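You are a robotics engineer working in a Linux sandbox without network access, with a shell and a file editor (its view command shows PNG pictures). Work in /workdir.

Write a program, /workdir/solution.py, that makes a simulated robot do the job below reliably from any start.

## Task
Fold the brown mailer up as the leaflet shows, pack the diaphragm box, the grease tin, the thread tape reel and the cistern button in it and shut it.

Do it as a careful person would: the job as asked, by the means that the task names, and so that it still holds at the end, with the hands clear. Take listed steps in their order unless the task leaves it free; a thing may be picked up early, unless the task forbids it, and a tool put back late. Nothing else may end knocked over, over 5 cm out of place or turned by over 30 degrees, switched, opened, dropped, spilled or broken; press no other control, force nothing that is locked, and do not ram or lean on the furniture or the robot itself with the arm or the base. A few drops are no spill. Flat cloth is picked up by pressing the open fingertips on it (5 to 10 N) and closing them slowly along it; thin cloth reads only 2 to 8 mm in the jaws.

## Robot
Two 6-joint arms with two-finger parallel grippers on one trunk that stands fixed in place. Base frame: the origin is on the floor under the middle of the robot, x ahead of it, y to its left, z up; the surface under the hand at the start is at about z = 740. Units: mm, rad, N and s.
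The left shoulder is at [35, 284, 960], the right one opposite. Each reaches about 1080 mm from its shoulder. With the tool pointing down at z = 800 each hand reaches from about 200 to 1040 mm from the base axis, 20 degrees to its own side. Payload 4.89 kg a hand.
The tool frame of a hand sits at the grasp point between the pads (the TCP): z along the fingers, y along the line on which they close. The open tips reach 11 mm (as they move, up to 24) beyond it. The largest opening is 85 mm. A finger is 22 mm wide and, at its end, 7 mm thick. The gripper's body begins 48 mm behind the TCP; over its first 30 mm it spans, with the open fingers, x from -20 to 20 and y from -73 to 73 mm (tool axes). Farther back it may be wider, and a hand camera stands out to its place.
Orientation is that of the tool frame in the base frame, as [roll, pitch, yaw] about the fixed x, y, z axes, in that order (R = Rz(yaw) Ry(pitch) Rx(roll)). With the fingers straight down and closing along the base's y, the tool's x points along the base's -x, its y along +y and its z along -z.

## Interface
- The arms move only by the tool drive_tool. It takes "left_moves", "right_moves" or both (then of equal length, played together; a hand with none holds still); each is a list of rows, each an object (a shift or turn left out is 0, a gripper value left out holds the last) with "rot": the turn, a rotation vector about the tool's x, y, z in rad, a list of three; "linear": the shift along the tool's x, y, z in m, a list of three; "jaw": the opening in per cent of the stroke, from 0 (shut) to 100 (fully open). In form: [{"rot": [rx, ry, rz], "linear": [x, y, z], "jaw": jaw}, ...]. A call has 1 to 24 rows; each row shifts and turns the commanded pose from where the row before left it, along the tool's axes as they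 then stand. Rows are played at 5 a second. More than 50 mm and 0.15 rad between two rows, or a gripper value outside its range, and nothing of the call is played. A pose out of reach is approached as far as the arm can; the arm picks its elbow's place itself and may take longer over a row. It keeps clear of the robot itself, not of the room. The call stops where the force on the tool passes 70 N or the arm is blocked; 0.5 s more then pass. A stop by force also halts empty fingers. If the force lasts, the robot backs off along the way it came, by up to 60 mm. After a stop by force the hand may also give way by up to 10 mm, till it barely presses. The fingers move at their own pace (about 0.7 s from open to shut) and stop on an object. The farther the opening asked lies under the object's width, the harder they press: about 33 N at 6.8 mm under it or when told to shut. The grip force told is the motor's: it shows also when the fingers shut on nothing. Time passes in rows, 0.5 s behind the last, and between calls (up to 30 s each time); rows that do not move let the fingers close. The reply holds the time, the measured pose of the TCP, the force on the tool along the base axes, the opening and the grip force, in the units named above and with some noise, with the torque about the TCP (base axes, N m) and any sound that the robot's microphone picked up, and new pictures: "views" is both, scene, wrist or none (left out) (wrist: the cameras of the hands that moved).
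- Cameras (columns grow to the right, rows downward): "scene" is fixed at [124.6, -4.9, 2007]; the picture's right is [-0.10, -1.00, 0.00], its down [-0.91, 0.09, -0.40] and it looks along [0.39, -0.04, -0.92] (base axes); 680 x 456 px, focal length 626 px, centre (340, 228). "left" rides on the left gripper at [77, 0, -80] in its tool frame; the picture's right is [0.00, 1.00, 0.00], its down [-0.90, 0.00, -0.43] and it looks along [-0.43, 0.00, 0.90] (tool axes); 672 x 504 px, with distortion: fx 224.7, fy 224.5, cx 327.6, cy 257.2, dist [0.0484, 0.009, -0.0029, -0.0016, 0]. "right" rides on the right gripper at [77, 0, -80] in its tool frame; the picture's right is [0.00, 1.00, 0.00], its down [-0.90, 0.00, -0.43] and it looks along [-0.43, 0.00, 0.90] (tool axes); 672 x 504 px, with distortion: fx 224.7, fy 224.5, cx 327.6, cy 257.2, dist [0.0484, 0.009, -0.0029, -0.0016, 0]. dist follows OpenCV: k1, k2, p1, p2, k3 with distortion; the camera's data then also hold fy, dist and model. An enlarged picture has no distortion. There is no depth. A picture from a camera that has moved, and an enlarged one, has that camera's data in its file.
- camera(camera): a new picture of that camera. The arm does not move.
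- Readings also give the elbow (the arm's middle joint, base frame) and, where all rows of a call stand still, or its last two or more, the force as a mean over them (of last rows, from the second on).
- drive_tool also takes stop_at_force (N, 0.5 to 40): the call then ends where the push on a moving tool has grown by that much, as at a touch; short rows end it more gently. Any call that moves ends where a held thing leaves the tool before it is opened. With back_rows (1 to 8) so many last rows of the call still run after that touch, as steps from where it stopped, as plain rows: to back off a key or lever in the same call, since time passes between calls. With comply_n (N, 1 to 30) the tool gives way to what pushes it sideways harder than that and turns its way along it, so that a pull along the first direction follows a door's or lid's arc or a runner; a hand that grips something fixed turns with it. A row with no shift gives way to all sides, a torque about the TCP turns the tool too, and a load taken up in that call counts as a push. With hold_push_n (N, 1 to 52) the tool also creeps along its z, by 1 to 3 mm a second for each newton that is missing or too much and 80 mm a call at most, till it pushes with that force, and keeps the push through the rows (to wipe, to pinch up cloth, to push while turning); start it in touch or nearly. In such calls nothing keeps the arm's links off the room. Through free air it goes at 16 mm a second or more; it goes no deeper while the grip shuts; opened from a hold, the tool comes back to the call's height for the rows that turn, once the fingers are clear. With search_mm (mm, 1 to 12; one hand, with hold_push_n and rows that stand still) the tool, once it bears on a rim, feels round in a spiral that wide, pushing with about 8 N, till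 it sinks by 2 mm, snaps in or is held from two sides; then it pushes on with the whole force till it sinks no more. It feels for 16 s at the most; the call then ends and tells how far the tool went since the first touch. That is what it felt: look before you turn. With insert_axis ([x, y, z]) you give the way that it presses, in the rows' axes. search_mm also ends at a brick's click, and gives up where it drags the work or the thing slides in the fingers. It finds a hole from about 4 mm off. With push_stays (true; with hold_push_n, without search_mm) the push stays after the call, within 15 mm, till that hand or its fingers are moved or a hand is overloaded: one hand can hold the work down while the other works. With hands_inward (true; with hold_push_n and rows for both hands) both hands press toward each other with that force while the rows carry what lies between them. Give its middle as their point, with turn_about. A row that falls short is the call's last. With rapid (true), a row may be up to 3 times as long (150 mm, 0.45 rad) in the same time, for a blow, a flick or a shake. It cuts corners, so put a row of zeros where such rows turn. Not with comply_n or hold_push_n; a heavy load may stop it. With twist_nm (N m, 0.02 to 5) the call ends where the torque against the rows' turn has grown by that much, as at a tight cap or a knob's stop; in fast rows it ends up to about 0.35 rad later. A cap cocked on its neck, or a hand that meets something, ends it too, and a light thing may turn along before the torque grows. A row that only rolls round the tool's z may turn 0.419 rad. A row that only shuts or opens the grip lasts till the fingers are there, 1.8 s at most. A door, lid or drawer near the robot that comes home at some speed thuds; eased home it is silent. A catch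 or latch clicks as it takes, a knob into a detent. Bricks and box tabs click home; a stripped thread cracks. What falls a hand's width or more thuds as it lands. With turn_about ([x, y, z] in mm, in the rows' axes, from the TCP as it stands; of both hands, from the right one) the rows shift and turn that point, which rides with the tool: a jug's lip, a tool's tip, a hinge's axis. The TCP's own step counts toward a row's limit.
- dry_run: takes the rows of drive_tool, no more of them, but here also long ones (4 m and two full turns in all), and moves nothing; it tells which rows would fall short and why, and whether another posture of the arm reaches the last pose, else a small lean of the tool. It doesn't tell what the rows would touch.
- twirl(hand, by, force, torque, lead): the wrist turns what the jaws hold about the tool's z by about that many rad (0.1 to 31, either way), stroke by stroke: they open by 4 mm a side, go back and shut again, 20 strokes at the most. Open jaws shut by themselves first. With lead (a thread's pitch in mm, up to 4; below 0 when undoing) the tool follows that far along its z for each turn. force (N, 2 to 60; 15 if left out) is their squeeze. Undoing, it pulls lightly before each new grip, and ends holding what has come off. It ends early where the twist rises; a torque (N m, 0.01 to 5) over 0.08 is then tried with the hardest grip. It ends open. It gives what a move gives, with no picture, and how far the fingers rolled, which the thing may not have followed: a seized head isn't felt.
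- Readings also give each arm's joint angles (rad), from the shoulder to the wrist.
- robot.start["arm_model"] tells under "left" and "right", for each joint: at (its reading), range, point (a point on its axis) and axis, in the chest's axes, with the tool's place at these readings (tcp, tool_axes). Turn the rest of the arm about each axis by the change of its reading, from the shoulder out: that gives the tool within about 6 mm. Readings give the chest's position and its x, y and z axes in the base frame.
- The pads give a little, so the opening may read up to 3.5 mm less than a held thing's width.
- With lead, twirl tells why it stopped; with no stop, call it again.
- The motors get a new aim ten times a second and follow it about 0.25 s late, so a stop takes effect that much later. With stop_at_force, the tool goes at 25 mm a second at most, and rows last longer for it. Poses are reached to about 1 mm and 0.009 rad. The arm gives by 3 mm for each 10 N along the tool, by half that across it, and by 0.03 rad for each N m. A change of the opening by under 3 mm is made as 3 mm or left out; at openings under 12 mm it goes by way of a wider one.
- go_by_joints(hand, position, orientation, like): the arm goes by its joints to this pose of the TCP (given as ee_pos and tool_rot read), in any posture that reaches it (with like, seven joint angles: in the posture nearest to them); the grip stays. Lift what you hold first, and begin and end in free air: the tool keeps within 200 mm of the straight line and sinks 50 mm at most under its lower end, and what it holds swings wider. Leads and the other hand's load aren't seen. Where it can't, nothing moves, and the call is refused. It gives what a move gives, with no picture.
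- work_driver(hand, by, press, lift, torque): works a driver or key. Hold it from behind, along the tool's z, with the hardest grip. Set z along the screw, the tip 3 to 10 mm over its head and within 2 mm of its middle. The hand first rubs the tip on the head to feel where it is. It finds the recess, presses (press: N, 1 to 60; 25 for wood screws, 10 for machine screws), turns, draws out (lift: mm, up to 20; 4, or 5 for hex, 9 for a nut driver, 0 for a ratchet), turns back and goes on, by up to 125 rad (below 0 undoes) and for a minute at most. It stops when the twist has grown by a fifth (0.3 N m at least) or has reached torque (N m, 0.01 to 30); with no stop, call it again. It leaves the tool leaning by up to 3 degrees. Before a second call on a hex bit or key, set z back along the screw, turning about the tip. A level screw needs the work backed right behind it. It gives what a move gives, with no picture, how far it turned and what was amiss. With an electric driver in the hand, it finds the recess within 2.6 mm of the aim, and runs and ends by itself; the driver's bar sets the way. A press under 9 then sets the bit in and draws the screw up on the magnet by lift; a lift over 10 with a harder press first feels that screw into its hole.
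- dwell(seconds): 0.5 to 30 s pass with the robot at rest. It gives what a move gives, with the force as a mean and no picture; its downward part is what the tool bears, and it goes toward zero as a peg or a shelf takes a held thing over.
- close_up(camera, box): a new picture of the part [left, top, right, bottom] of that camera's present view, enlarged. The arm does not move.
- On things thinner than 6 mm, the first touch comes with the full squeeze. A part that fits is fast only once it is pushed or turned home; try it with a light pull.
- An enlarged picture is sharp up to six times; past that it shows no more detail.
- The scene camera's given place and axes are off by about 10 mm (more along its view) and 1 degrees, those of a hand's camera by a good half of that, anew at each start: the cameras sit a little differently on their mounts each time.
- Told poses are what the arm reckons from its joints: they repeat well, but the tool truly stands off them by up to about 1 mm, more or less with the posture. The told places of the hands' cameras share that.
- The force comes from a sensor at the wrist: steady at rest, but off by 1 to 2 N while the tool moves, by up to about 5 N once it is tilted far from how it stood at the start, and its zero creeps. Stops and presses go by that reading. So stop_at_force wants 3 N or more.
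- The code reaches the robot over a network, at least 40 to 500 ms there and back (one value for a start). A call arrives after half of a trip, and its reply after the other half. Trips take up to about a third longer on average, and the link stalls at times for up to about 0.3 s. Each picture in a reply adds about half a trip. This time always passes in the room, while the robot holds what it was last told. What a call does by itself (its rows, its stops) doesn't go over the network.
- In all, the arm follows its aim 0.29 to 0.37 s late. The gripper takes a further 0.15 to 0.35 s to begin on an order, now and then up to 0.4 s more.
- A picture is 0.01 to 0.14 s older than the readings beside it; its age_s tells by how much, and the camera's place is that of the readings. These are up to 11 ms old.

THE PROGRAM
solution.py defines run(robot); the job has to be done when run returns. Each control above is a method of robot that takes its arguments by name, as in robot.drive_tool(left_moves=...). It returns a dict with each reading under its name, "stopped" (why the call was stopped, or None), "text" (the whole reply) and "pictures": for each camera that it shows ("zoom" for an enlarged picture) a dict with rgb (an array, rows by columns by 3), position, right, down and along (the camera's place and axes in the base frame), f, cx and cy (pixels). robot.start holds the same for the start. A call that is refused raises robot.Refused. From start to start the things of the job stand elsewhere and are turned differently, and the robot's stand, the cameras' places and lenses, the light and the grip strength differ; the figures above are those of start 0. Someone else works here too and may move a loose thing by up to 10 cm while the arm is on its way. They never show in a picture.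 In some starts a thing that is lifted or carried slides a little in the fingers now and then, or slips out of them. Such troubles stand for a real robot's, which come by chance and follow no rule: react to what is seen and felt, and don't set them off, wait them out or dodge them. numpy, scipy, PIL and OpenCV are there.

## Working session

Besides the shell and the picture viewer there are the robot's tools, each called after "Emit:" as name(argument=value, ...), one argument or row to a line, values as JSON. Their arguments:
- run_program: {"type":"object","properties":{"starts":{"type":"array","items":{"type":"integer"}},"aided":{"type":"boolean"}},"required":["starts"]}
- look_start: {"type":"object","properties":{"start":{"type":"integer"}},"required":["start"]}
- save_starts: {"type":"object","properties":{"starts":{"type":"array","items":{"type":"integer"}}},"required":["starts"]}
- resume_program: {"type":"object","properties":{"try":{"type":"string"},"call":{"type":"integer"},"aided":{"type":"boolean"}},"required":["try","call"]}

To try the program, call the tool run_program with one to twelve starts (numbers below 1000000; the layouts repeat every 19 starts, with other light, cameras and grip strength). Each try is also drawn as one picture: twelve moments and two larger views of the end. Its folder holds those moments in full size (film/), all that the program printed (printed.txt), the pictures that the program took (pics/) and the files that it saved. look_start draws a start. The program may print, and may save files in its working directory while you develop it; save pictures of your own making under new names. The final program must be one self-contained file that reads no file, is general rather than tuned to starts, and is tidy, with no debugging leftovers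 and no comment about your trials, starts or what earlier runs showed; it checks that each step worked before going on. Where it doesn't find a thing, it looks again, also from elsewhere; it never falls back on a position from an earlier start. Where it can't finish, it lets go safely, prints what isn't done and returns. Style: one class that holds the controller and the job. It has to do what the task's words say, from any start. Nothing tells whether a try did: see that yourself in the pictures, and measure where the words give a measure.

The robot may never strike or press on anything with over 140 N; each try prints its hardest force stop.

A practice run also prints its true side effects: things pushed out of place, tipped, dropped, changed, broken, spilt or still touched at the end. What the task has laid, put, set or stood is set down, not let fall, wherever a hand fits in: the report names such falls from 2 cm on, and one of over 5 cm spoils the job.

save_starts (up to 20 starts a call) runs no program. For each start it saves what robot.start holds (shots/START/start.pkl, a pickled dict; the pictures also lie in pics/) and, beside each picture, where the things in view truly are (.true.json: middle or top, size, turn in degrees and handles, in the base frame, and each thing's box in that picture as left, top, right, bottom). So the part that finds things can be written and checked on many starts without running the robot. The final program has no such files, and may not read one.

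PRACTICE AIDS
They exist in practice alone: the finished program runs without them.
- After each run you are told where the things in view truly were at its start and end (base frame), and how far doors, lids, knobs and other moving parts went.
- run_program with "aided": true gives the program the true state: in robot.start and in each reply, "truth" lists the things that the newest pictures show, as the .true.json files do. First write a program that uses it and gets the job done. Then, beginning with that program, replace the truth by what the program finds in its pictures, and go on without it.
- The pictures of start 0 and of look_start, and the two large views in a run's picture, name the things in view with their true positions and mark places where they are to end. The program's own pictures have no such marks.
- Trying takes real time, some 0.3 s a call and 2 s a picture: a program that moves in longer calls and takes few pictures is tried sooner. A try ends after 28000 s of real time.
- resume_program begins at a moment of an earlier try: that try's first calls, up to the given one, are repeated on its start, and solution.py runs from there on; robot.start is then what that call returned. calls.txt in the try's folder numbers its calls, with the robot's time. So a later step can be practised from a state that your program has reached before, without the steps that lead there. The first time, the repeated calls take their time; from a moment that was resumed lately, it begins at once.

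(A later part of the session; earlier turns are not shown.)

```bash
cd /workdir; sed -n 1,480p dev/main.py
```

```text
"""Folds the brown mailer, packs the four things into it and shuts it.

Lengths are in mm and angles in degrees. The table's frame has x to the robot's right, y ahead and z up
from the table top. The mailer's frame sits in the middle of its base with y toward the lid; the mailer
is folded at the table's front edge, where both frames are parallel and a finger can get under the card.
"""
import math
import re
from itertools import product

import cv2
import numpy as np
from scipy.spatial.transform import Rotation as Rot


def vec(*values):
    return np.array(values, float)


def unit(v):
    return v / np.linalg.norm(v)


def sin(angle):
    return math.sin(math.radians(angle))


def cos(angle):
    return math.cos(math.radians(angle))


def wrap(angle):
    return (angle + 180) % 360 - 180


def turn(axis, angle):
    return Rot.from_rotvec(axis * math.radians(angle)).as_matrix()


def oblong(x0, x1, y0, y1):
    return [(x0, y0), (x1, y0), (x1, y1), (x0, y1)]


X, Y, Z = np.eye(3)
HANDS = ('left', 'right')
SIDES = (-1, 1)
TABLE_ORIGIN, TABLE_AXES = vec(0, 0, 740), turn(Z, -90)
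SHOULDERS = {'left': vec(-420, 60, 220), 'right': vec(420, 60, 220)}
WORK_X, OVER_EDGE = -50., 56.5

BOX, TIN, REEL, BUTTON = 'diaphragm box', 'grease tin', 'thread tape reel', 'cistern button'
WIDTH = {BOX: 44, TIN: 45, REEL: 52, BUTTON: 50}
HEIGHT = {BOX: 19, TIN: 19, REEL: 17, BUTTON: 19}
OUTLINE_LEVEL = {BOX: 19, TIN: 18, REEL: 15, BUTTON: 15}
BOX_LENGTH = 56
STACKS = {BOX: (-36, None), TIN: (-36, BOX), REEL: (33, None), BUTTON: (33, REEL)}
PACKING_LEAN = 12

CARD = 3.
MIDDLE = vec(0, 75, 0)
EAR = [(89.8, 59.6), (138, 59.6), (141.8, 63.5), (141.8, 86), (117, 100.5), (89.8, 102.5)]
WING = [(81.9, 106.5), (88, 107.8), (94, 111.2), (100.8, 117.8), (107.5, 127), (114, 138.5), (120.5, 152),
        (120.5, 193), (81.9, 207)]
LINING = [(148.1, 53.5), (193.5, 51), (195.8, 39), (195.8, 20), (193.7, 17)]
FLAP = [(77, 214), (77, 233.5), (75.5, 242), (71.2, 248.5), (64, 253.8), (55.8, 255.4)]


def blank_panels():
    """The panels of the flat blank: the panel each hangs on, a point of its crease, its axis and its outline."""
    panels = {'base': (None, 0 * X, X, oblong(-93.3, 93.3, -56.5, 56.5)),
              'front': ('base', -56.5 * Y, -X, oblong(-89.8, 89.8, -104.4, -56.5)),
              'back': ('base', 56.5 * Y, X, oblong(-89.8, 89.8, 56.5, 104.4)),
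              'lid': ('back', 104.4 * Y, X, oblong(-81.9, 81.9, 104.4, 214)),
              'flap': ('lid', 214 * Y, X, FLAP + [(-x, y) for x, y in FLAP[::-1]])}
    for hand, side in zip(HANDS, SIDES):
        for name, parent, crease, outline in (
                ('front ear', 'front', 89.8, [(x, -y) for x, y in EAR]),
                ('back ear', 'back', 89.8, EAR),
                ('wing', 'lid', 81.9, WING),
                ('wall', 'base', 93.3, oblong(93.3, 141.3, -58, 58)),
                ('top', hand + ' wall', 141.3, oblong(141.3, 148.1, -53.7, 53.7)),
                ('lining', hand + ' top', 148.1, LINING + [(x, -y) for x, y in LINING[::-1]])):
            panels[f'{hand} {name}'] = parent, side * crease * X, -side * Y, [(side * x, y) for x, y in outline]
    return {name: (parent, crease + CARD / 2 * Z, axis, np.c_[outline, np.zeros(len(outline))])
            for name, (parent, crease, axis, outline) in panels.items()}


def rim_points():
    """Points along all panel edges: their panel, place, direction along the edge and way out of the panel."""
    rows = []
    for index, (_, _, _, outline) in enumerate(PANELS.values()):
        for a, b in zip(outline, np.roll(outline, -1, 0)):
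            along, count = unit(b - a), round((np.linalg.norm(b - a) - 3) / 6)
            out = np.cross(along, Z) * np.sign(np.cross(along, Z) @ (a - outline.mean(0)))
            rows += [(index, *((a + b) / 2 + along * 6 * (k - (count - 1) / 2)), *along, *out) for k in range(count)]
    rows = np.array(rows)
    return rows[:, 0].astype(int), rows[:, 1:4], rows[:, 4:7], rows[:, 7:]


PANELS = blank_panels()
RIM = rim_points()


def panel_frames(shape):
    """Origin and axes of each panel for a shape: the mailer's x, y and yaw, and each panel's fold angle."""
    frames = {'base': (vec(shape['x'], shape['y'], 0), turn(Z, shape['yaw']))}
    for name, (parent, crease, axis, _) in list(PANELS.items())[1:]:
        (p, R), fold = frames[parent], turn(axis, shape[name])
        frames[name] = p + R @ (crease - fold @ crease), R @ fold
    return frames


def placed(shape, panel, points):
    """Where points of the flat blank, each on its panel, are on the table."""
    p, R = map(np.array, zip(*panel_frames(shape).values()))
    return p[panel] + np.einsum('nij,nj->ni', R[panel], points)


def attitude(spin=0., side=0., back=0.):
    """Tool axes: fingers down and camera in front, then spun about z and leant toward +x and +y."""
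    return turn(X, -back) @ turn(Y, side) @ turn(Z, spin) @ np.array([[0, -1, 0], [-1, 0, 0], [0, 0, -1.]])


def tip_length(width):
    """How far the fingertips reach beyond the TCP at this opening."""
    return math.sqrt(57.5 ** 2 - (width / 2 - 5.7) ** 2) - 33


def against(point, normal, R):
    """Tip place at which the outermost corner of the shut fingers touches a face at point."""
    return np.asarray(point, float) + normal * (11 * abs(normal @ R[:, 0]) + 7.5 * abs(normal @ R[:, 1]))


def spare_reach(hand, tip, R):
    """How much farther the arm could stretch than this pose on the table needs."""
    wrist = tip - 266 * R[:, 2] - SHOULDERS[hand]
    return 900 - math.sqrt(max(0, wrist @ wrist - 133 ** 2))


def drawn_in(hand, tip, R):
    while spare_reach(hand, tip, R) < 15:
        tip = tip + 10 * unit((SHOULDERS[hand] - tip) * (1, 1, 0))
    return tip


def sample(image, pixels):
    flat = pixels.reshape(-1, 1, 2).astype(np.float32)
    parts = [cv2.remap(image, part, None, cv2.INTER_LINEAR) for part in np.split(flat, range(30000, len(flat), 30000))]
    return np.concatenate(parts).reshape(pixels.shape[:-1] + image.shape[2:])


def correlate(image, template):
    return cv2.filter2D(np.float32(image), -1, np.float32(template), borderType=cv2.BORDER_CONSTANT)


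class MailerPacker:
    def __init__(self, robot):
        self.robot = robot
        self.now = robot.start
        self.aim = {hand: self.measured(hand) for hand in HANDS}
        self.jaw = {hand: min(85., self.now[hand + '_grip_width']) for hand in HANDS}
        self.origin, self.axes = 0 * Z, np.eye(3)
        self.mounts = {hand: np.zeros(6) for hand in HANDS}
        self.carrying = None
        self.pinning = None
        self.clicks = 0
        self.edge = None
        self.shape = None
        self.things = {}

    # ---------------------------------------------------------------- moving

    def measured(self, hand):
        R = Rot.from_euler('xyz', self.now[hand + '_tool_rot']).as_matrix()
        return TABLE_AXES.T @ (self.now[hand + '_ee_pos'] - TABLE_ORIGIN), TABLE_AXES.T @ R

    def lag(self, hand):
        return np.linalg.norm(self.measured(hand)[0] - self.aim[hand][0])

    def realign(self, hand):
        """Rows are relative, so their small errors add up; this takes a free hand to the pose that it should have."""
        p, R = self.aim[hand]
        try:
            self.now = self.robot.go_by_joints(hand=hand, position=(TABLE_ORIGIN + TABLE_AXES @ p).tolist(),
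                                               orientation=Rot.from_matrix(TABLE_AXES @ R).as_euler('xyz').tolist(),
                                               like=list(self.now[hand + '_joint angles']))
        except self.robot.Refused:
            self.aim[hand] = self.measured(hand)

    def use_table_frame(self):
        self.origin, self.axes = 0 * Z, np.eye(3)

    def use_mailer_frame(self):
        self.origin, self.axes = panel_frames(self.shape)['base']

    def tip(self, hand):
        """The middle between the fingertips and the tool's axes, as commanded, in the frame in use."""
        p, R = self.aim[hand]
        return self.axes.T @ (p + R[:, 2] * tip_length(self.jaw[hand]) - self.origin), self.axes.T @ R

    def play(self, steps, **options):
        """One drive call through the given (TCP, axes, opening) of each hand; tells why it stopped."""
        moves = {hand + '_moves': [] for hand in steps}
        for hand, poses in steps.items():
            for (p0, R0, width0), (p, R, width) in zip([self.aim[hand] + (self.jaw[hand],), *poses], poses):
                row = {'linear': (R0.T @ (p - p0) / 1000).tolist(), 'rot': Rot.from_matrix(R0.T @ R).as_rotvec().tolist()}
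                moves[hand + '_moves'].append(row if width == width0 else {**row, 'jaw': width / .85})
        try:
            self.now = self.robot.drive_tool(**moves, **options)
        except self.robot.Refused as error:
            raise RuntimeError(f'the move was refused ({error})') from error
        for hand, poses in steps.items():
            self.aim[hand], self.jaw[hand] = poses[-1][:2], poses[-1][2]
        self.clicks += self.now['text'].count('click')
        stopped = self.now['stopped'] or re.search(r'out of reach.*|$', self.now['text']).group()
        if stopped:
            self.aim.update({hand: self.measured(hand) for hand in HANDS
                             if hand in steps or np.linalg.norm(self.now[hand + '_force']) < 12 and self.lag(hand) > 2.5})
        return stopped

    def move(self, left=None, right=None, speed=200., rate=40., **options):
        """Follows paths of (tip, axes or None[, opening]), two of them in step; False if ended by a touch."""
        paths = {hand: path for hand, path in zip(HANDS, (left, right)) if path}
        at = {hand: self.tip(hand) + (self.jaw[hand],) for hand in paths}
        steps, total = {hand: [] for hand in paths}, 0
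        for index in range(max(map(len, paths.values()))):
            goals, count = {}, 1
            for hand, path in paths.items():
                (p0, R0, width0), (p, R, *width) = at[hand], path[min(index, len(path) - 1)]
                goals[hand] = np.asarray(p, float), R0 if R is None else R, width[0] if width else width0
                way, angle = np.linalg.norm(p - p0), Rot.from_matrix(R0.T @ goals[hand][1]).magnitude()
                count = max(count, 5 * way / speed, (way + 25 * angle) / 36, 5 * math.degrees(angle) / rate)
            count = math.ceil(count - 1e-6)
            for hand, (p, R, width) in goals.items():
                p0, R0, width0 = at[hand]
                spin = Rot.from_matrix(R0.T @ R).as_rotvec()
                for k in np.arange(1, count + 1) / count:
                    axes = self.axes @ R0 @ Rot.from_rotvec(spin * k).as_matrix()
                    length = tip_length(width0) * (1 - k) + tip_length(width) * k
                    steps[hand].append((self.origin + self.axes @ (p0 + (p - p0) * k) - axes[:, 2] * length, axes, width))
            at.update(goals)
            total += count
        done, resting = 0, {hand: [self.aim[hand] + (self.jaw[hand],)] for hand in HANDS if hand not in paths}
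        while done < total:
            stopped = self.play({hand: poses[done:done + 24] for hand, poses in steps.items()}, **options)
            if not stopped:
                done += 24
                continue
            done += int(re.search(r'row (\d+)|$', stopped).group(1) or 1) - 1
            if 'left the tool' in stopped:
                if self.carrying:
                    raise RuntimeError(stopped)
            elif 'out of reach' in stopped:
                if any(np.linalg.norm(poses[done][0] - self.aim[hand][0]) > 8 for hand, poses in steps.items()):
                    raise RuntimeError(stopped)
                done += 1
            elif 'stop_at_force' in options:
                return False
            else:
                raise RuntimeError(stopped)
            if resting:
                self.play(resting)
        return True

    def go(self, hand, *path, **options):
        return self.move(**{hand: path}, **options)

    def grip(self, hand, width):
        self.play({hand: [self.aim[hand] + (width,)]})
        return self.now[hand + '_grip_width']

    def wait(self, seconds):
        self.now = self.robot.dwell(seconds=seconds)
        self.clicks += self.now['text'].count('click')

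    def press(self, hand, point, force):
        """Lowers the fingertips, which hover over point, till the arm has given enough to press with this force."""
        R, idle, depth = self.tip(hand)[1], self.now[hand + '_force'][2], force / 4.5
        for _ in range(3):
            self.go(hand, (against(point, Z, R) - depth * Z, R), speed=35)
            felt = self.now[hand + '_force'][2] - idle
            if felt > .88 * force:
                break
            depth = min(force / 1.4, depth + (force - felt) / max(2.4, felt / depth))

    def pin(self, hand, point, force):
        self.pinning = hand
        self.press(hand, point, force)

    def unpin(self, hand):
        x, y, _ = self.tip(hand)[0]
        self.go(hand, ((x, y, 15), None), ((x, y - 12, 100), None))

    def hover(self, poses):
        """Takes both shut hands to (tip, axes) poses over the table, drawn in as far as their reach needs."""
        self.use_table_frame()
        paths = []
        for hand, (tip, R) in zip(HANDS, poses):
            here, held = self.tip(hand)
            here[2] = max(here[2], tip[2] - 40)
            paths.append([(drawn_in(hand, here, held), held), (drawn_in(hand, tip, R), R, 0)])
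        self.move(*paths)

    def withdraw(self):
        """Sets down what is carried and draws the hands back along their fingers, the one that pins the card last."""
        self.use_table_frame()
        for hand in sorted(HANDS, key=lambda hand: hand == self.pinning):
            for _ in range(2):
                try:
                    self.let_go(hand)
                    break
                except RuntimeError as error:
                    print(f'Drawing the {hand} hand back:', error)

    def let_go(self, hand):
        if self.carrying == hand:
            if self.now[hand + '_grip_width'] > 30:
                self.go(hand, (self.tip(hand)[0] * (1, 1, 0) + 3 * Z, None), speed=25, stop_at_force=4)
            self.carrying = None
        width = self.now[hand + '_grip_width']
        if 1.5 < width < 60:
            self.grip(hand, width + 16)
        tip, R = self.tip(hand)
        if tip[2] < 170:
            tip = tip - 70 * R[:, 2]
            self.go(hand, (tip, None), ((tip[0], tip[1], max(tip[2], 170)), None), speed=80)

    def attempt(self, what, action, *arguments):
        """Does an action and tells whether it ran through; if not, the hands are drawn back."""
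        try:
            action(*arguments)
        except RuntimeError as error:
            print(f'{what}:', error)
            self.withdraw()
            return False
        return True

    # ---------------------------------------------------------------- seeing

    def prepare(self, hand, picture, width):
        """A hand camera's picture, white-balanced, with its card colour and the part that the fingers leave free."""
        free = np.zeros(picture['rgb'].shape[:2], np.float32)
        free[3:-3, 3:-3] = 1
        if width < 5:
            finger = [(0, 255), (40, 255), (70, 312), (370, 504), (0, 504)]
        else:
            finger = [(0, 350), (.85 * width, 350), (.8 * width, 262), (150, 262), (170, 315), (370, 400), (370, 504), (0, 504)]
        for side in SIDES:
            cv2.fillPoly(free, [np.int32(np.multiply(finger, (side, 1)) + (picture['cx'], 0))], 0)
        rgb = cv2.GaussianBlur(picture['rgb'].astype(np.float32), (0, 0), .7)
        tints = (rgb + 1) / (rgb[..., 1:2] + 1)
        grey = (free > 0) & (rgb[..., 1] > 40) & (abs(tints[..., 0] / tints[..., 2] - 1) < .25)
        if grey.any():
            rgb /= np.median(tints[grey], 0)
        brown = rgb[..., 0] - rgb[..., 2]
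        return dict(picture, hand=hand, rgb=rgb, free=free, brown=brown, card=brown / (rgb[..., 0] + 15),
                    position=TABLE_AXES.T @ (picture['position'] - TABLE_ORIGIN),
                    axes=np.array([picture[key] for key in ('right', 'down', 'along')]) @ TABLE_AXES)

    def look(self, *hands):
        self.play({hand: [self.aim[hand] + (self.jaw[hand],)] for hand in hands}, views='wrist')
        views = [self.prepare(hand, self.now['pictures'][hand], self.jaw[hand]) for hand in hands]
        for hand in hands:
            if self.lag(hand) > 1.4:
                self.realign(hand)
        return views

    def look_from(self, centre, x, y, z, spin=0, side=0, back=0):
        """Pictures from both hands, which stand at mirrored poses about centre."""
        self.hover([(centre + (s * x, y, z), attitude(s * spin, s * side, back)) for s in SIDES])
        return self.look(*HANDS)

    def project(self, view, points, mounts=None):
        mount = (mounts or self.mounts)[view['hand']]
        local = ((points - view['position']) @ view['axes'].T - mount[:3]) @ Rot.from_rotvec(np.radians(mount[3:])).as_matrix()
        depth = np.maximum(local[..., 2], .2 * np.hypot(local[..., 0], local[..., 1]) + 1)
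        x, y = local[..., 0] / depth, local[..., 1] / depth
        k1, k2, p1, p2, k3 = view['dist']
        r2 = x * x + y * y
        gain = 1 + r2 * (k1 + r2 * (k2 + r2 * k3))
        return np.stack([view['cx'] + view['f'] * (x * gain + 2 * p1 * x * y + p2 * (r2 + 2 * x * x)),
                         view['cy'] + view['fy'] * (y * gain + p1 * (r2 + 2 * y * y) + 2 * p2 * x * y)], -1)

    def lay_out(self, views, image_of, xs, ys, z):
        """An image of each view laid out on a level grid, and where each view sees that grid."""
        grid = np.stack(np.broadcast_arrays(xs[:, None], ys, z), -1)
        pixels = [self.project(view, grid) for view in views]
        return (np.array([sample(image_of(view), p) for view, p in zip(views, pixels)]),
                np.array([sample(view['free'], p) > .99 for view, p in zip(views, pixels)]))

    def silhouette(self, view, shape):
        mask = np.zeros(view['free'].shape, np.uint8)
        for (p, R), (_, _, _, outline) in zip(panel_frames(shape).values(), PANELS.values()):
            corners = self.project(view, p + np.vstack([outline, outline + CARD * Z]) @ R.T)
            cv2.fillConvexPoly(mask, cv2.convexHull(np.int32(16 * np.clip(corners, -2000, 2000))), 1, shift=4)
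        return mask

    def scan(self, views, shape, ranges):
        """Tries the values of each (quantity or quantities, values) in turn and keeps what covers the card best."""
        votes = [np.clip(view['card'] * 20 - 3.5, -1, 1) * view['free'] for view in views]
        for names, values in ranges:
            trials = [{**shape, **dict(zip(np.ravel(names), np.ravel(value).astype(float)))} for value in values]
            scores = [sum(cv2.mean(vote * self.silhouette(view, trial))[0] for view, vote in zip(views, votes))
                      - 1e-6 * sum(abs(trial[name] - shape[name]) for name in np.ravel(names)) for trial in trials]
            shape = trials[int(np.argmax(scores))]
        return shape

    def match_rim(self, view, shape, reach):
        """Looks for the card's border within reach pixels of each point of the expected silhouette."""
        panel, point, along, out = RIM
        low, high, ahead, beyond = (self.project(view, placed(shape, panel, point + step))
                                    for step in (0, CARD * Z, along, out + CARD / 2 * Z))
        normal = (ahead - low)[:, ::-1] * (1, -1)
        normal /= np.linalg.norm(normal, axis=1, keepdims=True) + 1e-9
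        normal *= np.where(np.sum(normal * (beyond - (low + high) / 2), 1) < 0, -1, 1)[:, None]
        upper = np.sum(normal * (high - low), 1, keepdims=True) > 0
        pixel = np.where(upper, high, low)
        steps = np.arange(-reach - 3, reach + 3.1, .5)
        line = pixel[:, None] + steps[:, None] * normal[:, None]
        mask = np.float32(self.silhouette(view, shape))
        keep = (sample(mask, pixel + 3 * normal) + sample(mask, pixel + 6 * normal) == 0) & (sample(view['free'], line).min(1) > .99)
        brown, card = sample(view['brown'], line), sample(view['card'], line)
        drop = (brown[:, 4:-8] - brown[:, 8:-4]) * (card[:, :-12] > .2) * (card[:, 12:] < .14)
        best = drop.argmax(1)
        slope = np.maximum(0, -np.take_along_axis(np.diff(brown), best[:, None] + np.arange(1, 11), 1)) ** 2
        offset = steps[best + 1] + .25 + .5 * (slope @ np.arange(10)) / (slope.sum(1) + 1e-9)
        match = dict(panel=panel, point=point + CARD * Z * upper, normal=normal, found=drop.max(1) > 5,
                     pixel=pixel + offset[:, None] * normal)
        return {key: values[keep] for key, values in match.items()}

    def fit(self, views, shape, spread, calibrate=False):
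        """Fits the quantities in spread, and on demand the cameras' mounts, to the card's border in the views.

        Returns the shape and the share of its silhouette that was found in the pictures."""
        names = list(spread)
        prior = np.r_[[shape[name] for name in names], np.zeros(12 * calibrate)]
        scale = np.r_[list(spread.values()), [5, 5, 8, .6, .6, .6] * 2 * calibrate]
        state = prior.copy()

        def unpack(state):
            mounts = dict(zip(HANDS, state[-12:].reshape(2, 6))) if calibrate else self.mounts
            return {**shape, **dict(zip(names, state))}, mounts

        def misses(state):
            trial, mounts = unpack(state)
            return np.concatenate([np.sum((self.project(view, placed(trial, m['panel'], m['point']), mounts) - m['pixel']) * m['normal'], 1)
                                   for view, m in zip(views, matches)])

        for reach in (14, 10, 6, 4, 3, 3):
            trial, self.mounts = unpack(state)
            matches = [self.match_rim(view, trial, reach) for view in views]
            found, miss = np.concatenate([m['found'] for m in matches]), misses(state)
            slopes = 100 * np.array([misses(state + .01 * step) - miss for step in np.eye(len(state))]).T
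            change = np.zeros(len(state))
            for width in (reach / 2, reach / 3, reach / 4, reach / 4):
                weight = found / (1 + ((miss + slopes @ change) / width) ** 2) ** 2 / 4
                change = np.linalg.solve(slopes.T * weight @ slopes + np.diag(scale ** -2.),
                                         (prior - state) / scale ** 2 - slopes.T @ (weight * miss))
            state = state + change
        shape, self.mounts = unpack(state)
        return shape, np.sum(found & (abs(miss) < 2)) / max(40, len(miss))

    def search_blank(self, views):
        """The rough pose of the flat blank anywhere on the table."""
        xs, ys = np.arange(-600., 600, 4), np.arange(150., 1250, 4)
        card, seen = self.lay_out(views, lambda view: np.float32(view['card'] > .2), xs, ys, CARD)
        votes = ((2 * card - 1) * seen).sum(0) / np.maximum(1, seen.sum(0))
        best = -np.inf,
        for yaw in range(-180, 180, 4):
            inside = np.zeros((131, 131), np.uint8)
            for _, _, _, outline in PANELS.values():
                cv2.fillPoly(inside, [np.int32(((outline - MIDDLE) @ turn(Z, yaw).T)[:, 1::-1] * 4 + 65 * 16)], 1, shift=4)
            template = 2. * inside - cv2.dilate(inside, np.ones((11, 11), np.uint8))
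            _, score, _, (column, row) = cv2.minMaxLoc(correlate(votes, template))
            best = max(best, (score, yaw, xs[row], ys[column]))
        x, y, _ = vec(*best[2:], 0) - turn(Z, best[1]) @ MIDDLE
        return {**dict.fromkeys(PANELS, 0.), 'x': x, 'y': y, 'yaw': float(best[1])}

    def search_edge(self, views):
        """The y of the table's front edge: its wooden face seen from in front, a step in colour from behind."""
```

```bash
cd /workdir; sed -n 480,880p dev/main.py
```

```text
        """The y of the table's front edge: its wooden face seen from in front, a step in colour from behind."""
        xs, ys = np.arange(-360., 360, 4), np.arange(270., 760, .5)
        images, seen = self.lay_out(views, lambda view: np.log(view['rgb'] + 10), xs, ys, 0)
        step = (images[:, :, :-8] - images[:, :, 8:]).reshape(len(views), 18, 10, -1, 3).mean(2)
        seen = (seen[:, :, :-8] & seen[:, :, 8:]).reshape(len(views), 18, 10, -1).all(2)
        ys = ys[4:-4]
        in_front = np.array([view['position'][1] < ys - 30 for view in views])[:, None]
        votes = np.tanh(np.where(in_front, step[..., 0] - step[..., 2], np.linalg.norm(step, axis=3)) / .3) * seen
        score = (votes.sum(0) / (seen.sum(0) + .5)).mean(0)
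        return ys[score.argmax()] if score.max() > .25 else None

    @staticmethod
    def tint(name, rgb):
        """How much each pixel has of the thing's own colour; for the bright metal button, of any other's."""
        r, g, b = np.moveaxis(rgb, -1, 0)
        amounts = {REEL: r - g - abs(g - b), TIN: 2 * g - b - r, BOX: b - r}
        amount = amounts.get(name, np.max(list(amounts.values()), 0))
        return np.clip(7 * amount / (rgb.max(-1) + 15) - 1.4, 0, 1)

    def match_thing(self, name, views, centre, span, cell):
        """Score, place and turn of the best match for a thing's top within span of centre, on centre's level."""
        half = int(44 / cell)
        xs, ys = (c + cell * np.arange(-half - s // cell, half + s // cell + 1) for c, s in zip(centre, span))
        images, seen = self.lay_out(views, lambda view: view['rgb'], xs, ys, centre[2] + OUTLINE_LEVEL[name])
        edges, colour, total = 0, 0, .02
        for view, image, visible in zip(views, images, seen):
            x, y, z = view['position']
            weight = cv2.erode(np.uint8(visible), np.ones((5, 5))) * (9e4 / ((xs[:, None] - x) ** 2 + (ys - y) ** 2 + (z - 20) ** 2)) ** 2
            level = cv2.GaussianBlur(np.log(image + 10), (0, 0), .8)
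            slope = (cv2.Sobel(level, -1, 0, 1) + 1j * cv2.Sobel(level, -1, 1, 0)) / (8 * cell)
            edges = edges + weight * (slope ** 2).sum(2) / ((abs(slope) ** 2).sum(2) + .0012 / cell)
            colour, total = colour + weight * self.tint(name, image), total + weight
        edges, colour = edges / total, colour / total
        u, v = np.mgrid[-half:half + 1, -half:half + 1] * cell
        best = -np.inf,
        for yaw in np.arange(0, 180, 3 * cell) if name == BOX else [0.]:
            if name == BOX:
                a, b = abs(u * cos(yaw) + v * sin(yaw)) - BOX_LENGTH / 2, abs(v * cos(yaw) - u * sin(yaw)) - WIDTH[name] / 2
                outside, normal = np.maximum(a, b), math.radians(yaw) + np.pi / 2 * (b > a)
            else:
                outside, normal = np.hypot(u, v) - WIDTH[name] / 2, np.arctan2(v, u)
            line = np.exp(-(outside / max(1., .6 * cell)) ** 2)
            score = (correlate(edges.real, line * np.cos(2 * normal)) + correlate(edges.imag, line * np.sin(2 * normal))) / line.sum()
            share = correlate(colour, (outside < -1) / np.sum(outside < -1))
            score *= np.clip({BUTTON: 1.3 - 3 * share, BOX: 8 * share}.get(name, 2 * share), 0, 1)
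            _, peak, _, (column, row) = cv2.minMaxLoc(score[half:-half, half:-half])
            best = max(best, (peak, xs[half + row], ys[half + column], yaw))
        return best[0], vec(best[1], best[2], centre[2]), best[3]

    def spot(self, name, views, centres=None, span=(600, 290)):
        """Notes where a thing lies if the views show it near one of the centres, else anywhere on the table."""
        score, place, yaw = max((self.match_thing(name, views, centre, span, 2.) for centre in centres or [vec(0, self.edge + 300, 0)]),
                                key=lambda match: match[0])
        if score > .45:
            score, place, yaw = self.match_thing(name, views, place, (5, 5), .7)
        if score > .5:
            self.things[name] = place, yaw
        return score > .5

    # ---------------------------------------------------------------- finding

    def survey(self):
        """Finds the blank, calibrates the hand cameras on its outline, and finds the edge and the things."""
        for attempt in range(3):
            centre = vec(40 * attempt, -20 * attempt, 20 * attempt)
            views = self.look_from(centre, 200, 380, 260) + self.look_from(centre, 230, 700, 310)
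            self.shape = self.search_blank(views)
            for pose in (150, -20, 230, 90), (150, 20, 230), (150, -40, 110):
                views += self.look_from(self.middle(), *pose)
            self.shape, agreement = self.fit(views, self.search_blank(views), dict(x=50, y=50, yaw=20), calibrate=True)
            self.edge = self.search_edge(views)
            if agreement > .85 and self.edge:
                break
        else:
            raise RuntimeError("the blank or the table's edge was not found")
        for name in WIDTH:
            if not self.spot(name, views):
                self.find(name)

    def find(self, name):
        """Looks round the table for a thing."""
        centre = vec(WORK_X, self.edge, 0)
        for x, y, z, side, back in ((200, 170, 270, 0, 0), (400, 170, 270, 0, 0), (380, 310, 300, 0, -15),
                                    (160, 310, 320, 0, -15), (380, 30, 270, 0, 0), (420, 250, 270, -15, 0)):
            if self.spot(name, self.look_from(centre, x, y, z, 0, side, back)):
                return
        raise RuntimeError(f'the {name} was not found')

    def flat(self):
        return not any(self.shape[name] for name in PANELS)

    def middle(self):
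        origin, axes = panel_frames(self.shape)['base']
        return origin + axes @ MIDDLE

    def recognise(self, views, ranges):
        """Fits the mailer to the views, first where it is expected and then ever farther from there."""
        changing = [name for names, _ in ranges for name in np.ravel(names)]
        spread = {name: 6 if name in changing else 2 for name in list(PANELS)[1:] if self.shape[name] or name in changing}
        spread.update(x=20, y=20, yaw=10)
        for steps in ((), (4, 2), (20, 8, 3)):
            shape = self.scan(views, self.shape, ranges)
            for step in steps:
                shifts = step * np.arange(-6, 7)
                shape = self.scan(views, shape, [(('x', 'y'), product(shape['x'] + shifts, shape['y'] + shifts)),
                                                 ('yaw', shape['yaw'] + shifts / 3), *ranges])
            shape, _ = self.fit(views, shape, spread)
            shape = self.scan(views, dict(self.shape, x=shape['x'], y=shape['y'], yaw=shape['yaw']), ranges)
            shape, agreement = self.fit(views, shape, spread)
            if agreement > .7:
                self.shape = shape
                return True
        return False

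    def observe(self, *ranges):
        """Measures the mailer's pose and its folds; ranges holds (panels, angles) for folds that may have changed."""
        flat = self.flat() and not ranges
        height, lean = (100, 48) if self.shape['lid'] > 80 else (215, 22)
        for raised in (0, 70):
            centre = self.middle() - 30 * Y if flat else vec(self.shape['x'], self.shape['y'], 0)
            ready = [[(centre + (s * 185, -15, 170), attitude(0, s * 22), 0)] for s in SIDES]
            self.use_table_frame()
            if not flat:
                self.move(*ready)
            views = self.look_from(centre, 190, 60, height + raised, side=lean)
            if not flat:
                self.move(*ready)
            if self.recognise(views, ranges):
                self.use_mailer_frame()
                return views
            if flat:
                self.shape = self.search_blank(views)
        raise RuntimeError('the mailer was not recognised')

    # ---------------------------------------------------------------- taking and setting down

    def clearance(self, name, tip, R, width):
        """The least room between the open hand at a thing and the other things or the mailer."""
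        fingers = [tip + s * (width / 2 + 7) * R[:, 1] for s in SIDES]
        room = [np.linalg.norm((finger - place)[:2]) - 12 - (35 if other == BOX else WIDTH[other] / 2)
                for other, (place, _) in self.things.items() if other != name and place[2] + HEIGHT[other] > tip[2]
                for finger in fingers]
        card = placed(self.shape, *RIM[:2])
        card = card[card[:, 2] > 8]
        balls = [((0, s * y, -z), radius) for s in SIDES for y, z, radius in ((width / 2 + 6, 25, 12), (50, 80, 22))]
        for centre, radius in balls + [((70, 0, -110), 35), ((0, 0, -160), 62)]:
            room += list(np.linalg.norm(card - tip - R @ centre, axis=1) - radius)
        return min(room, default=99)

    def choose_grasp(self, name, leans, lengthwise):
        """Hand, axes and width of the best grasp that is within reach, or None."""
        place, yaw = self.things[name]
        hand = HANDS[int(place[0] > WORK_X)]
        away = place - SHOULDERS[hand]
        facing = math.degrees(math.atan2(-away[0], away[1]))
        if name == BOX:
            ways = [(wrap(yaw + 90 * k), WIDTH[BOX] if k % 2 else BOX_LENGTH) for k in range(4) if k % 2 or lengthwise]
        else:
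            ways = [(spin, WIDTH[name]) for spin in range(-90, 91, 15)]
        best, least = None, np.inf
        for spin, width in ways:
            for lean in leans:
                R = turn(Z, spin) @ attitude(back=-lean)
                room = self.clearance(name, place + 7 * Z, R, width + 22)
                cost = abs(spin - facing / 2) / 10 + lean + width + 5 * max(0, 12 - room)
                if abs(spin) <= 105 and room > -3 and spare_reach(hand, place + 7 * Z, R) > 0 and cost < least:
                    best, least = (hand, R, width), cost
        return best

    def pick(self, name, depth, leans, lengthwise=False):
        """Takes a thing with the fingertips depth above its foot; gives hand and width, or None for no grasp."""
        for _ in range(6):
            grasp = self.choose_grasp(name, leans, lengthwise)
            if not grasp:
                return None
            (hand, R, width), (place, yaw) = grasp, self.things[name]
            self.approach(hand, place, R, width + 22)
            if not self.spot(name, self.look(hand), [place], (120, 120)):
                self.find(name)
                continue
            if np.linalg.norm(self.things[name][0] - place) > 10 or abs(wrap(2 * (self.things[name][1] - yaw))) > 20:
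                continue
            R, place = turn(Z, wrap(2 * (self.things[name][1] - yaw)) / 2) @ R, self.things[name][0]
            self.go(hand, (place + 50 * Z, R), (place + 27 * Z, R))
            if self.go(hand, (place + depth * Z, R), speed=25, stop_at_force=7):
                self.go(hand, (place + depth * Z, R, width + 4))
                if abs(self.grip(hand, width - 8) - width + 1) < 3.5:
                    self.carrying = hand
                    return hand, width
                self.grip(hand, width + 22)
            self.go(hand, (place + 75 * Z, R), speed=100)
        raise RuntimeError(f'the {name} could not be taken')

    def approach(self, hand, place, R, width):
        """Brings one open hand over a place on the table, round the mailer, and the other out of its way."""
        self.use_table_frame()
        paths = []
        for other, side in zip(HANDS, SIDES):
            here = self.tip(other)[0]
            path = [((here[0], here[1], max(here[2], 75)), None)]
            if other == hand:
                path += [(place + 75 * Z + max(0, here[2] - 130) * Z, R, width), (place + 75 * Z, R)]
            elif side * (here[0] - place[0]) < 330:
                path += [((place[0] + side * 340, self.edge + 100, 220), attitude())]
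            paths.append(path)
        self.move(*paths)

    def check_held(self, name, hand, width):
        if abs(self.now[hand + '_grip_width'] - width + 1) > 4.5:
            raise RuntimeError(f'the {name} slipped out')

    def set_down(self, name, hand, width, tip):
        """Lowers the held thing till it touches, with the fingertips near tip, and opens the hand."""
        self.go(hand, (tip + 12 * Z, None), speed=80)
        self.check_held(name, hand, width)
        self.go(hand, (tip - 5 * Z, None), speed=10, stop_at_force=4)
        self.carrying = None
        self.go(hand, (self.tip(hand)[0] + .5 * Z, None))
        self.grip(hand, width + 8)

    def in_the_way(self, places):
        """Which places the blank sweeps over on its way to the edge, or the hands need for folding."""
        near = abs(places[:, 0] - WORK_X) < 270
        if self.flat():
            rim = np.vstack([RIM[1][::3], [(x, y, 0) for x, y in oblong(-160, 160, -75, 75)]]) - MIDDLE
            for middle, yaw in self.blank_route():
                near |= np.linalg.norm(places[:, None] - middle - rim @ turn(Z, yaw).T, axis=2).min(1) < 62
        return near

    def park(self, name):
        """Sets a thing aside where it is out of the way and easy to take."""
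        for _ in range(4):
            try:
                held = self.pick(name, 5, (PACKING_LEAN, 20, 28), lengthwise=True)
                if not held:
                    break
                (hand, width), start = held, self.things[name][0]
                tip, R = self.tip(hand)
                side = SIDES[HANDS.index(hand)]
                spots = np.array([(WORK_X + side * x, self.edge + y, 0) for x in range(290, 560, 10) for y in range(70, 291, 10)])
                cost = np.linalg.norm(spots - start, axis=1) + abs(spots[:, 0] - WORK_X) / 2
                for shift in (0, 12 * X, -12 * X, 12 * Y, -12 * Y):
                    cost += 1000 * self.in_the_way(spots + shift)
                for other, (place, _) in self.things.items():
                    cost += 50 * (other != name) * np.maximum(0, 98 - np.linalg.norm(spots - place, axis=1))
                spot = spots[cost.argmin()]
                spin = math.degrees(math.atan2(-R[1, 1], -R[0, 1]))
                self.go(hand, (tip + 30 * Z, R), speed=100)
                self.go(hand, ((tip[0], min(tip[1], self.edge + 300), tip[2] + 30), R), (spot + 35 * Z, turn(Z, -spin) @ R), speed=160)
                self.set_down(name, hand, width, spot + 5 * Z)
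                self.things[name] = spot, self.things[name][1] - spin
                self.go(hand, (spot + 75 * Z, None, width + 22))
                if self.spot(name, self.look(hand), [spot], (30, 30)):
                    return
            except RuntimeError as error:
                print(f'Setting the {name} aside:', error)
                self.withdraw()
        raise RuntimeError(f'the {name} could not be set aside')

    # ---------------------------------------------------------------- bringing the blank to the edge

    def blank_route(self):
        """The blank's middle and yaw, step by step: toward the edge, along it, round, and out over it."""
        (x, y, _), yaw = self.middle(), wrap(self.shape['yaw'] - 15) + 15
        turning = WORK_X + 2 * max(0, self.edge - 530) * (yaw < -85), self.edge + 150
        stations = vec((x, y, yaw), (x, turning[1], yaw), (*turning, yaw), (*turning, 0), (WORK_X, self.edge + OVER_EDGE + MIDDLE[1], 0))
        return [(vec(x, y, 0), yaw) for a, b in zip(stations, stations[1:])
                for x, y, yaw in np.linspace(a, b, 1 + math.ceil(max(abs(b - a) / (20, 20, 5))))[1:]]

    def skimming(self, point, R):
        """The pose of shut fingers that skim the table at a point, just high enough to pass over its edge."""
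        return against(vec(*point[:2], np.interp(point[1] - self.edge, (0, 30), (1, -.4))), Z, R), R

    def shove(self, holds, route):
        """Sets each shut hand against the card's edge at a hold (tip, way out, axes) and takes it along a route."""
        shape, start = self.shape, self.middle()
        self.move(*[[(p + out + 110 * Z, R, 0)] for p, out, R in holds], rate=42)
        if self.flat():
            self.shape, agreement = self.fit(self.look(*HANDS), shape, dict(x=10, y=10, yaw=5))
            moved, self.shape = np.linalg.norm(self.middle() - start), shape
            if agreement < .35 or moved > 10:
                return
        self.move(*[[(p + out + 10 * Z, R)] for p, out, R in holds])
        self.use_table_frame()
        way = [(start, shape['yaw'], 1), (start, shape['yaw'], 0)] + [(middle, yaw, 0) for middle, yaw in route]
        self.move(*[[self.skimming(middle + turn(Z, yaw) @ (p + gap * out - MIDDLE), turn(Z, yaw) @ R) for middle, yaw, gap in way]
                    for p, out, R in holds], stop_at_force=16)
        middle, yaw = route[-1]
        x, y, _ = middle - turn(Z, yaw) @ MIDDLE
        self.shape = {**shape, 'x': x, 'y': y, 'yaw': wrap(yaw)}
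        self.move(*[[(self.tip(hand)[0] + turn(Z, yaw) @ out / 3 + z * Z, None) for z in (1, 110)] for hand, (_, out, _) in zip(HANDS, holds)])

    def draw_blank_in(self):
        """Presses on the blank with one hand and draws it nearer, for when it lies too far off for both."""
        start, R = self.middle() - 50 * Y + CARD * Z, attitude(back=-25)
        hand = HANDS[int(start[0] > 0)]
        self.approach(hand, start, R, 0)
        self.go(hand, (start + 15 * Z, R))
        self.press(hand, start, 10)
        end = self.tip(hand)[0] - 70 * Y
        self.go(hand, (end, R), speed=50)
        self.go(hand, (end + 100 * Z, R))

    def turn_blank(self):
        """Holds the blank between two diagonally opposite notches and takes it as far as the arms allow.

        The hold is loose where the fingers turn it by the short ears instead of the long linings."""
        self.use_mailer_frame()
        route, best, least = self.blank_route(), None, np.inf
        yaw = route[0][1]
        for x, y in oblong(-1, 1, -1, 1):
            notch, out = vec(150.3 * x, 65.7 * y, 0), vec(11 * x, 11 * y, 0)
            slant = wrap(math.degrees(math.atan2(notch[1], notch[0])) + yaw)
            spare = min(spare_reach(hand, self.origin + self.axes @ (notch + out) * s, attitude()) for hand, s in zip(HANDS, SIDES))
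            loose = x * y * yaw < 0
            part = [(middle, angle) for middle, angle in route
                    if abs(slant + angle - yaw) <= max(71, abs(slant)) + .1 and abs(angle) >= loose * min(28, abs(yaw) - .1)]
            cost = abs(part[-1][1]) + loose
            if abs(slant) < 76 and spare > 0 and cost < least:
                R = attitude(spin=0 if cos((yaw + part[-1][1]) / 2) > 0 else 180)
                best, least = ([(s * notch, s * out, R) for s in SIDES], part), cost
        if best:
            self.shove(*best)
        else:
            self.draw_blank_in()

    def square_up(self, play=3):
        """Pushes the two linings till the front wall's crease lies on the table's edge, within play."""
        for _ in range(4):
            self.use_mailer_frame()
            goal = vec(self.middle()[0], self.edge + OVER_EDGE + MIDDLE[1], 0)
            ways = vec(*[self.edge + OVER_EDGE - (self.origin + self.axes @ (s * 174, 0, 0))[1] for s in SIDES])
            if abs(ways.mean()) < play and abs(ways[1] - ways[0]) < 4 * play:
                return
            ends = np.where(ways + .35 * ways[::-1] > 0, -1, 1)
            self.shove([(vec(s * 174, end * 63.2, 0), 12 * end * Y, attitude(0, s * 12)) for s, end in zip(SIDES, ends)], [(goal, 0.)])
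            self.observe()
        raise RuntimeError("the mailer could not be set square at the table's edge")

    def place_blank(self):
        for _ in range(14):
            blocking = [name for name, (place, _) in self.things.items() if self.in_the_way(place[None])[0]]
            for name in blocking:
                self.park(name)
            if not blocking:
                if abs(wrap(self.shape['yaw'])) < 20 and abs(self.middle()[0] - WORK_X) < 20:
                    return self.square_up()
                self.attempt('Turning the blank', self.turn_blank)
            views = self.observe()
            for name in WIDTH:
                self.spot(name, views)
        raise RuntimeError("the blank could not be brought to the table's edge")

    # ---------------------------------------------------------------- folding the tray

    def achieve(self, what, action, ranges, done):
        """Does a folding step, again and harder if need be, until the measured shape says that it is done."""
        for attempt in range(4):
            self.use_mailer_frame()
            self.attempt(what, action, attempt)
            self.observe(*ranges)
            if done(self.shape):
                return
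        raise RuntimeError(f'{what} did not work')

    @staticmethod
    def behind_lid(angle, x=None, reach=None):
        """The right fingertip behind the back wall and the lid when these stand at angle."""
        R = attitude(-90, np.interp(angle, (50, 100), (55, 20)), np.interp(angle, (25, 80, 95, 140), (0, 36, 36, 0)))
        x = np.interp(angle, (20, 70, 100, 115), (104, 92, 40, 20)) if x is None else x
        reach = np.interp(angle, (70, 100, 120, 140), (112, 100, 95, 42)) if reach is None else reach
        out = vec(0, sin(angle), -cos(angle))
        return against(vec(x, 56.5 + reach * cos(angle), 1.5 + reach * sin(angle)) + 1.5 * out, out, R), R

    def way_from_lid(self):
        return [self.behind_lid(80, 70, 90), self.behind_lid(65, 110, 100),
                ((170, 130, 100), attitude(-90, 45, 15)), ((210, 110, 130), attitude(-45, 30), 0)]

    def fold_back_wall(self, attempt):
        """Pressing on the overhang tips the lid up for a finger to get under it and fold it far over."""
        up, rod, leant, flank = attitude(), attitude(-90, 55), attitude(back=-18), attitude(-90, -18)
        self.square_up()
        self.move(left=[((0, -100, 120), up, 60), ((0, -100, 12), up)], right=[((190, 168, 120), rod, 0), ((155, 168, 30), rod)])
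        self.go('left', ((0, -100, -7), up), speed=40)
        self.go('right', ((145, 168, 13), rod), ((106, 168, 13), rod), speed=100)
        self.go('left', ((0, -100, 3), up), speed=15)
        self.go('left', ((0, -100, 25), up), ((15, -12, 35), leant, 75))
        self.pin('left', (15, -12, CARD), 21)
        self.go('right', *[self.behind_lid(a) for a in (*range(10, 111, 10), *range(100, 39, -10))], speed=100)
        self.go('left', ((15, -12, 15), leant), ((15, -20, 40), leant), ((-172, -10, 50), flank), ((-172, 0, 15), flank), rate=42)
        self.pin('left', (-172, 0, CARD), 44)
        self.go('right', *[self.behind_lid(a) for a in range(50, 151, 10)], speed=100)
        self.press('right', self.behind_lid(155)[0], 33 + 6 * attempt)
        self.wait(9)
        self.go('right', *[self.behind_lid(a, 20, 42 if a > 105 else 60) for a in range(150, 89, -10)], *self.way_from_lid(), speed=130)
        self.go('left', ((-172, 0, 30), flank), ((-172, -10, 120), flank, 0))

    def ease_lid_back(self, attempt):
        """The lid comes to rest leaning over the base, with its right wing bent by the lifting; this puts both right."""
        leant = attitude(back=-18)
        self.move(left=[((-60, -35, 130), leant, 75), ((0, -12, 35), leant)], right=[((215, 10, 150), attitude(-45, 45), 64)])
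```

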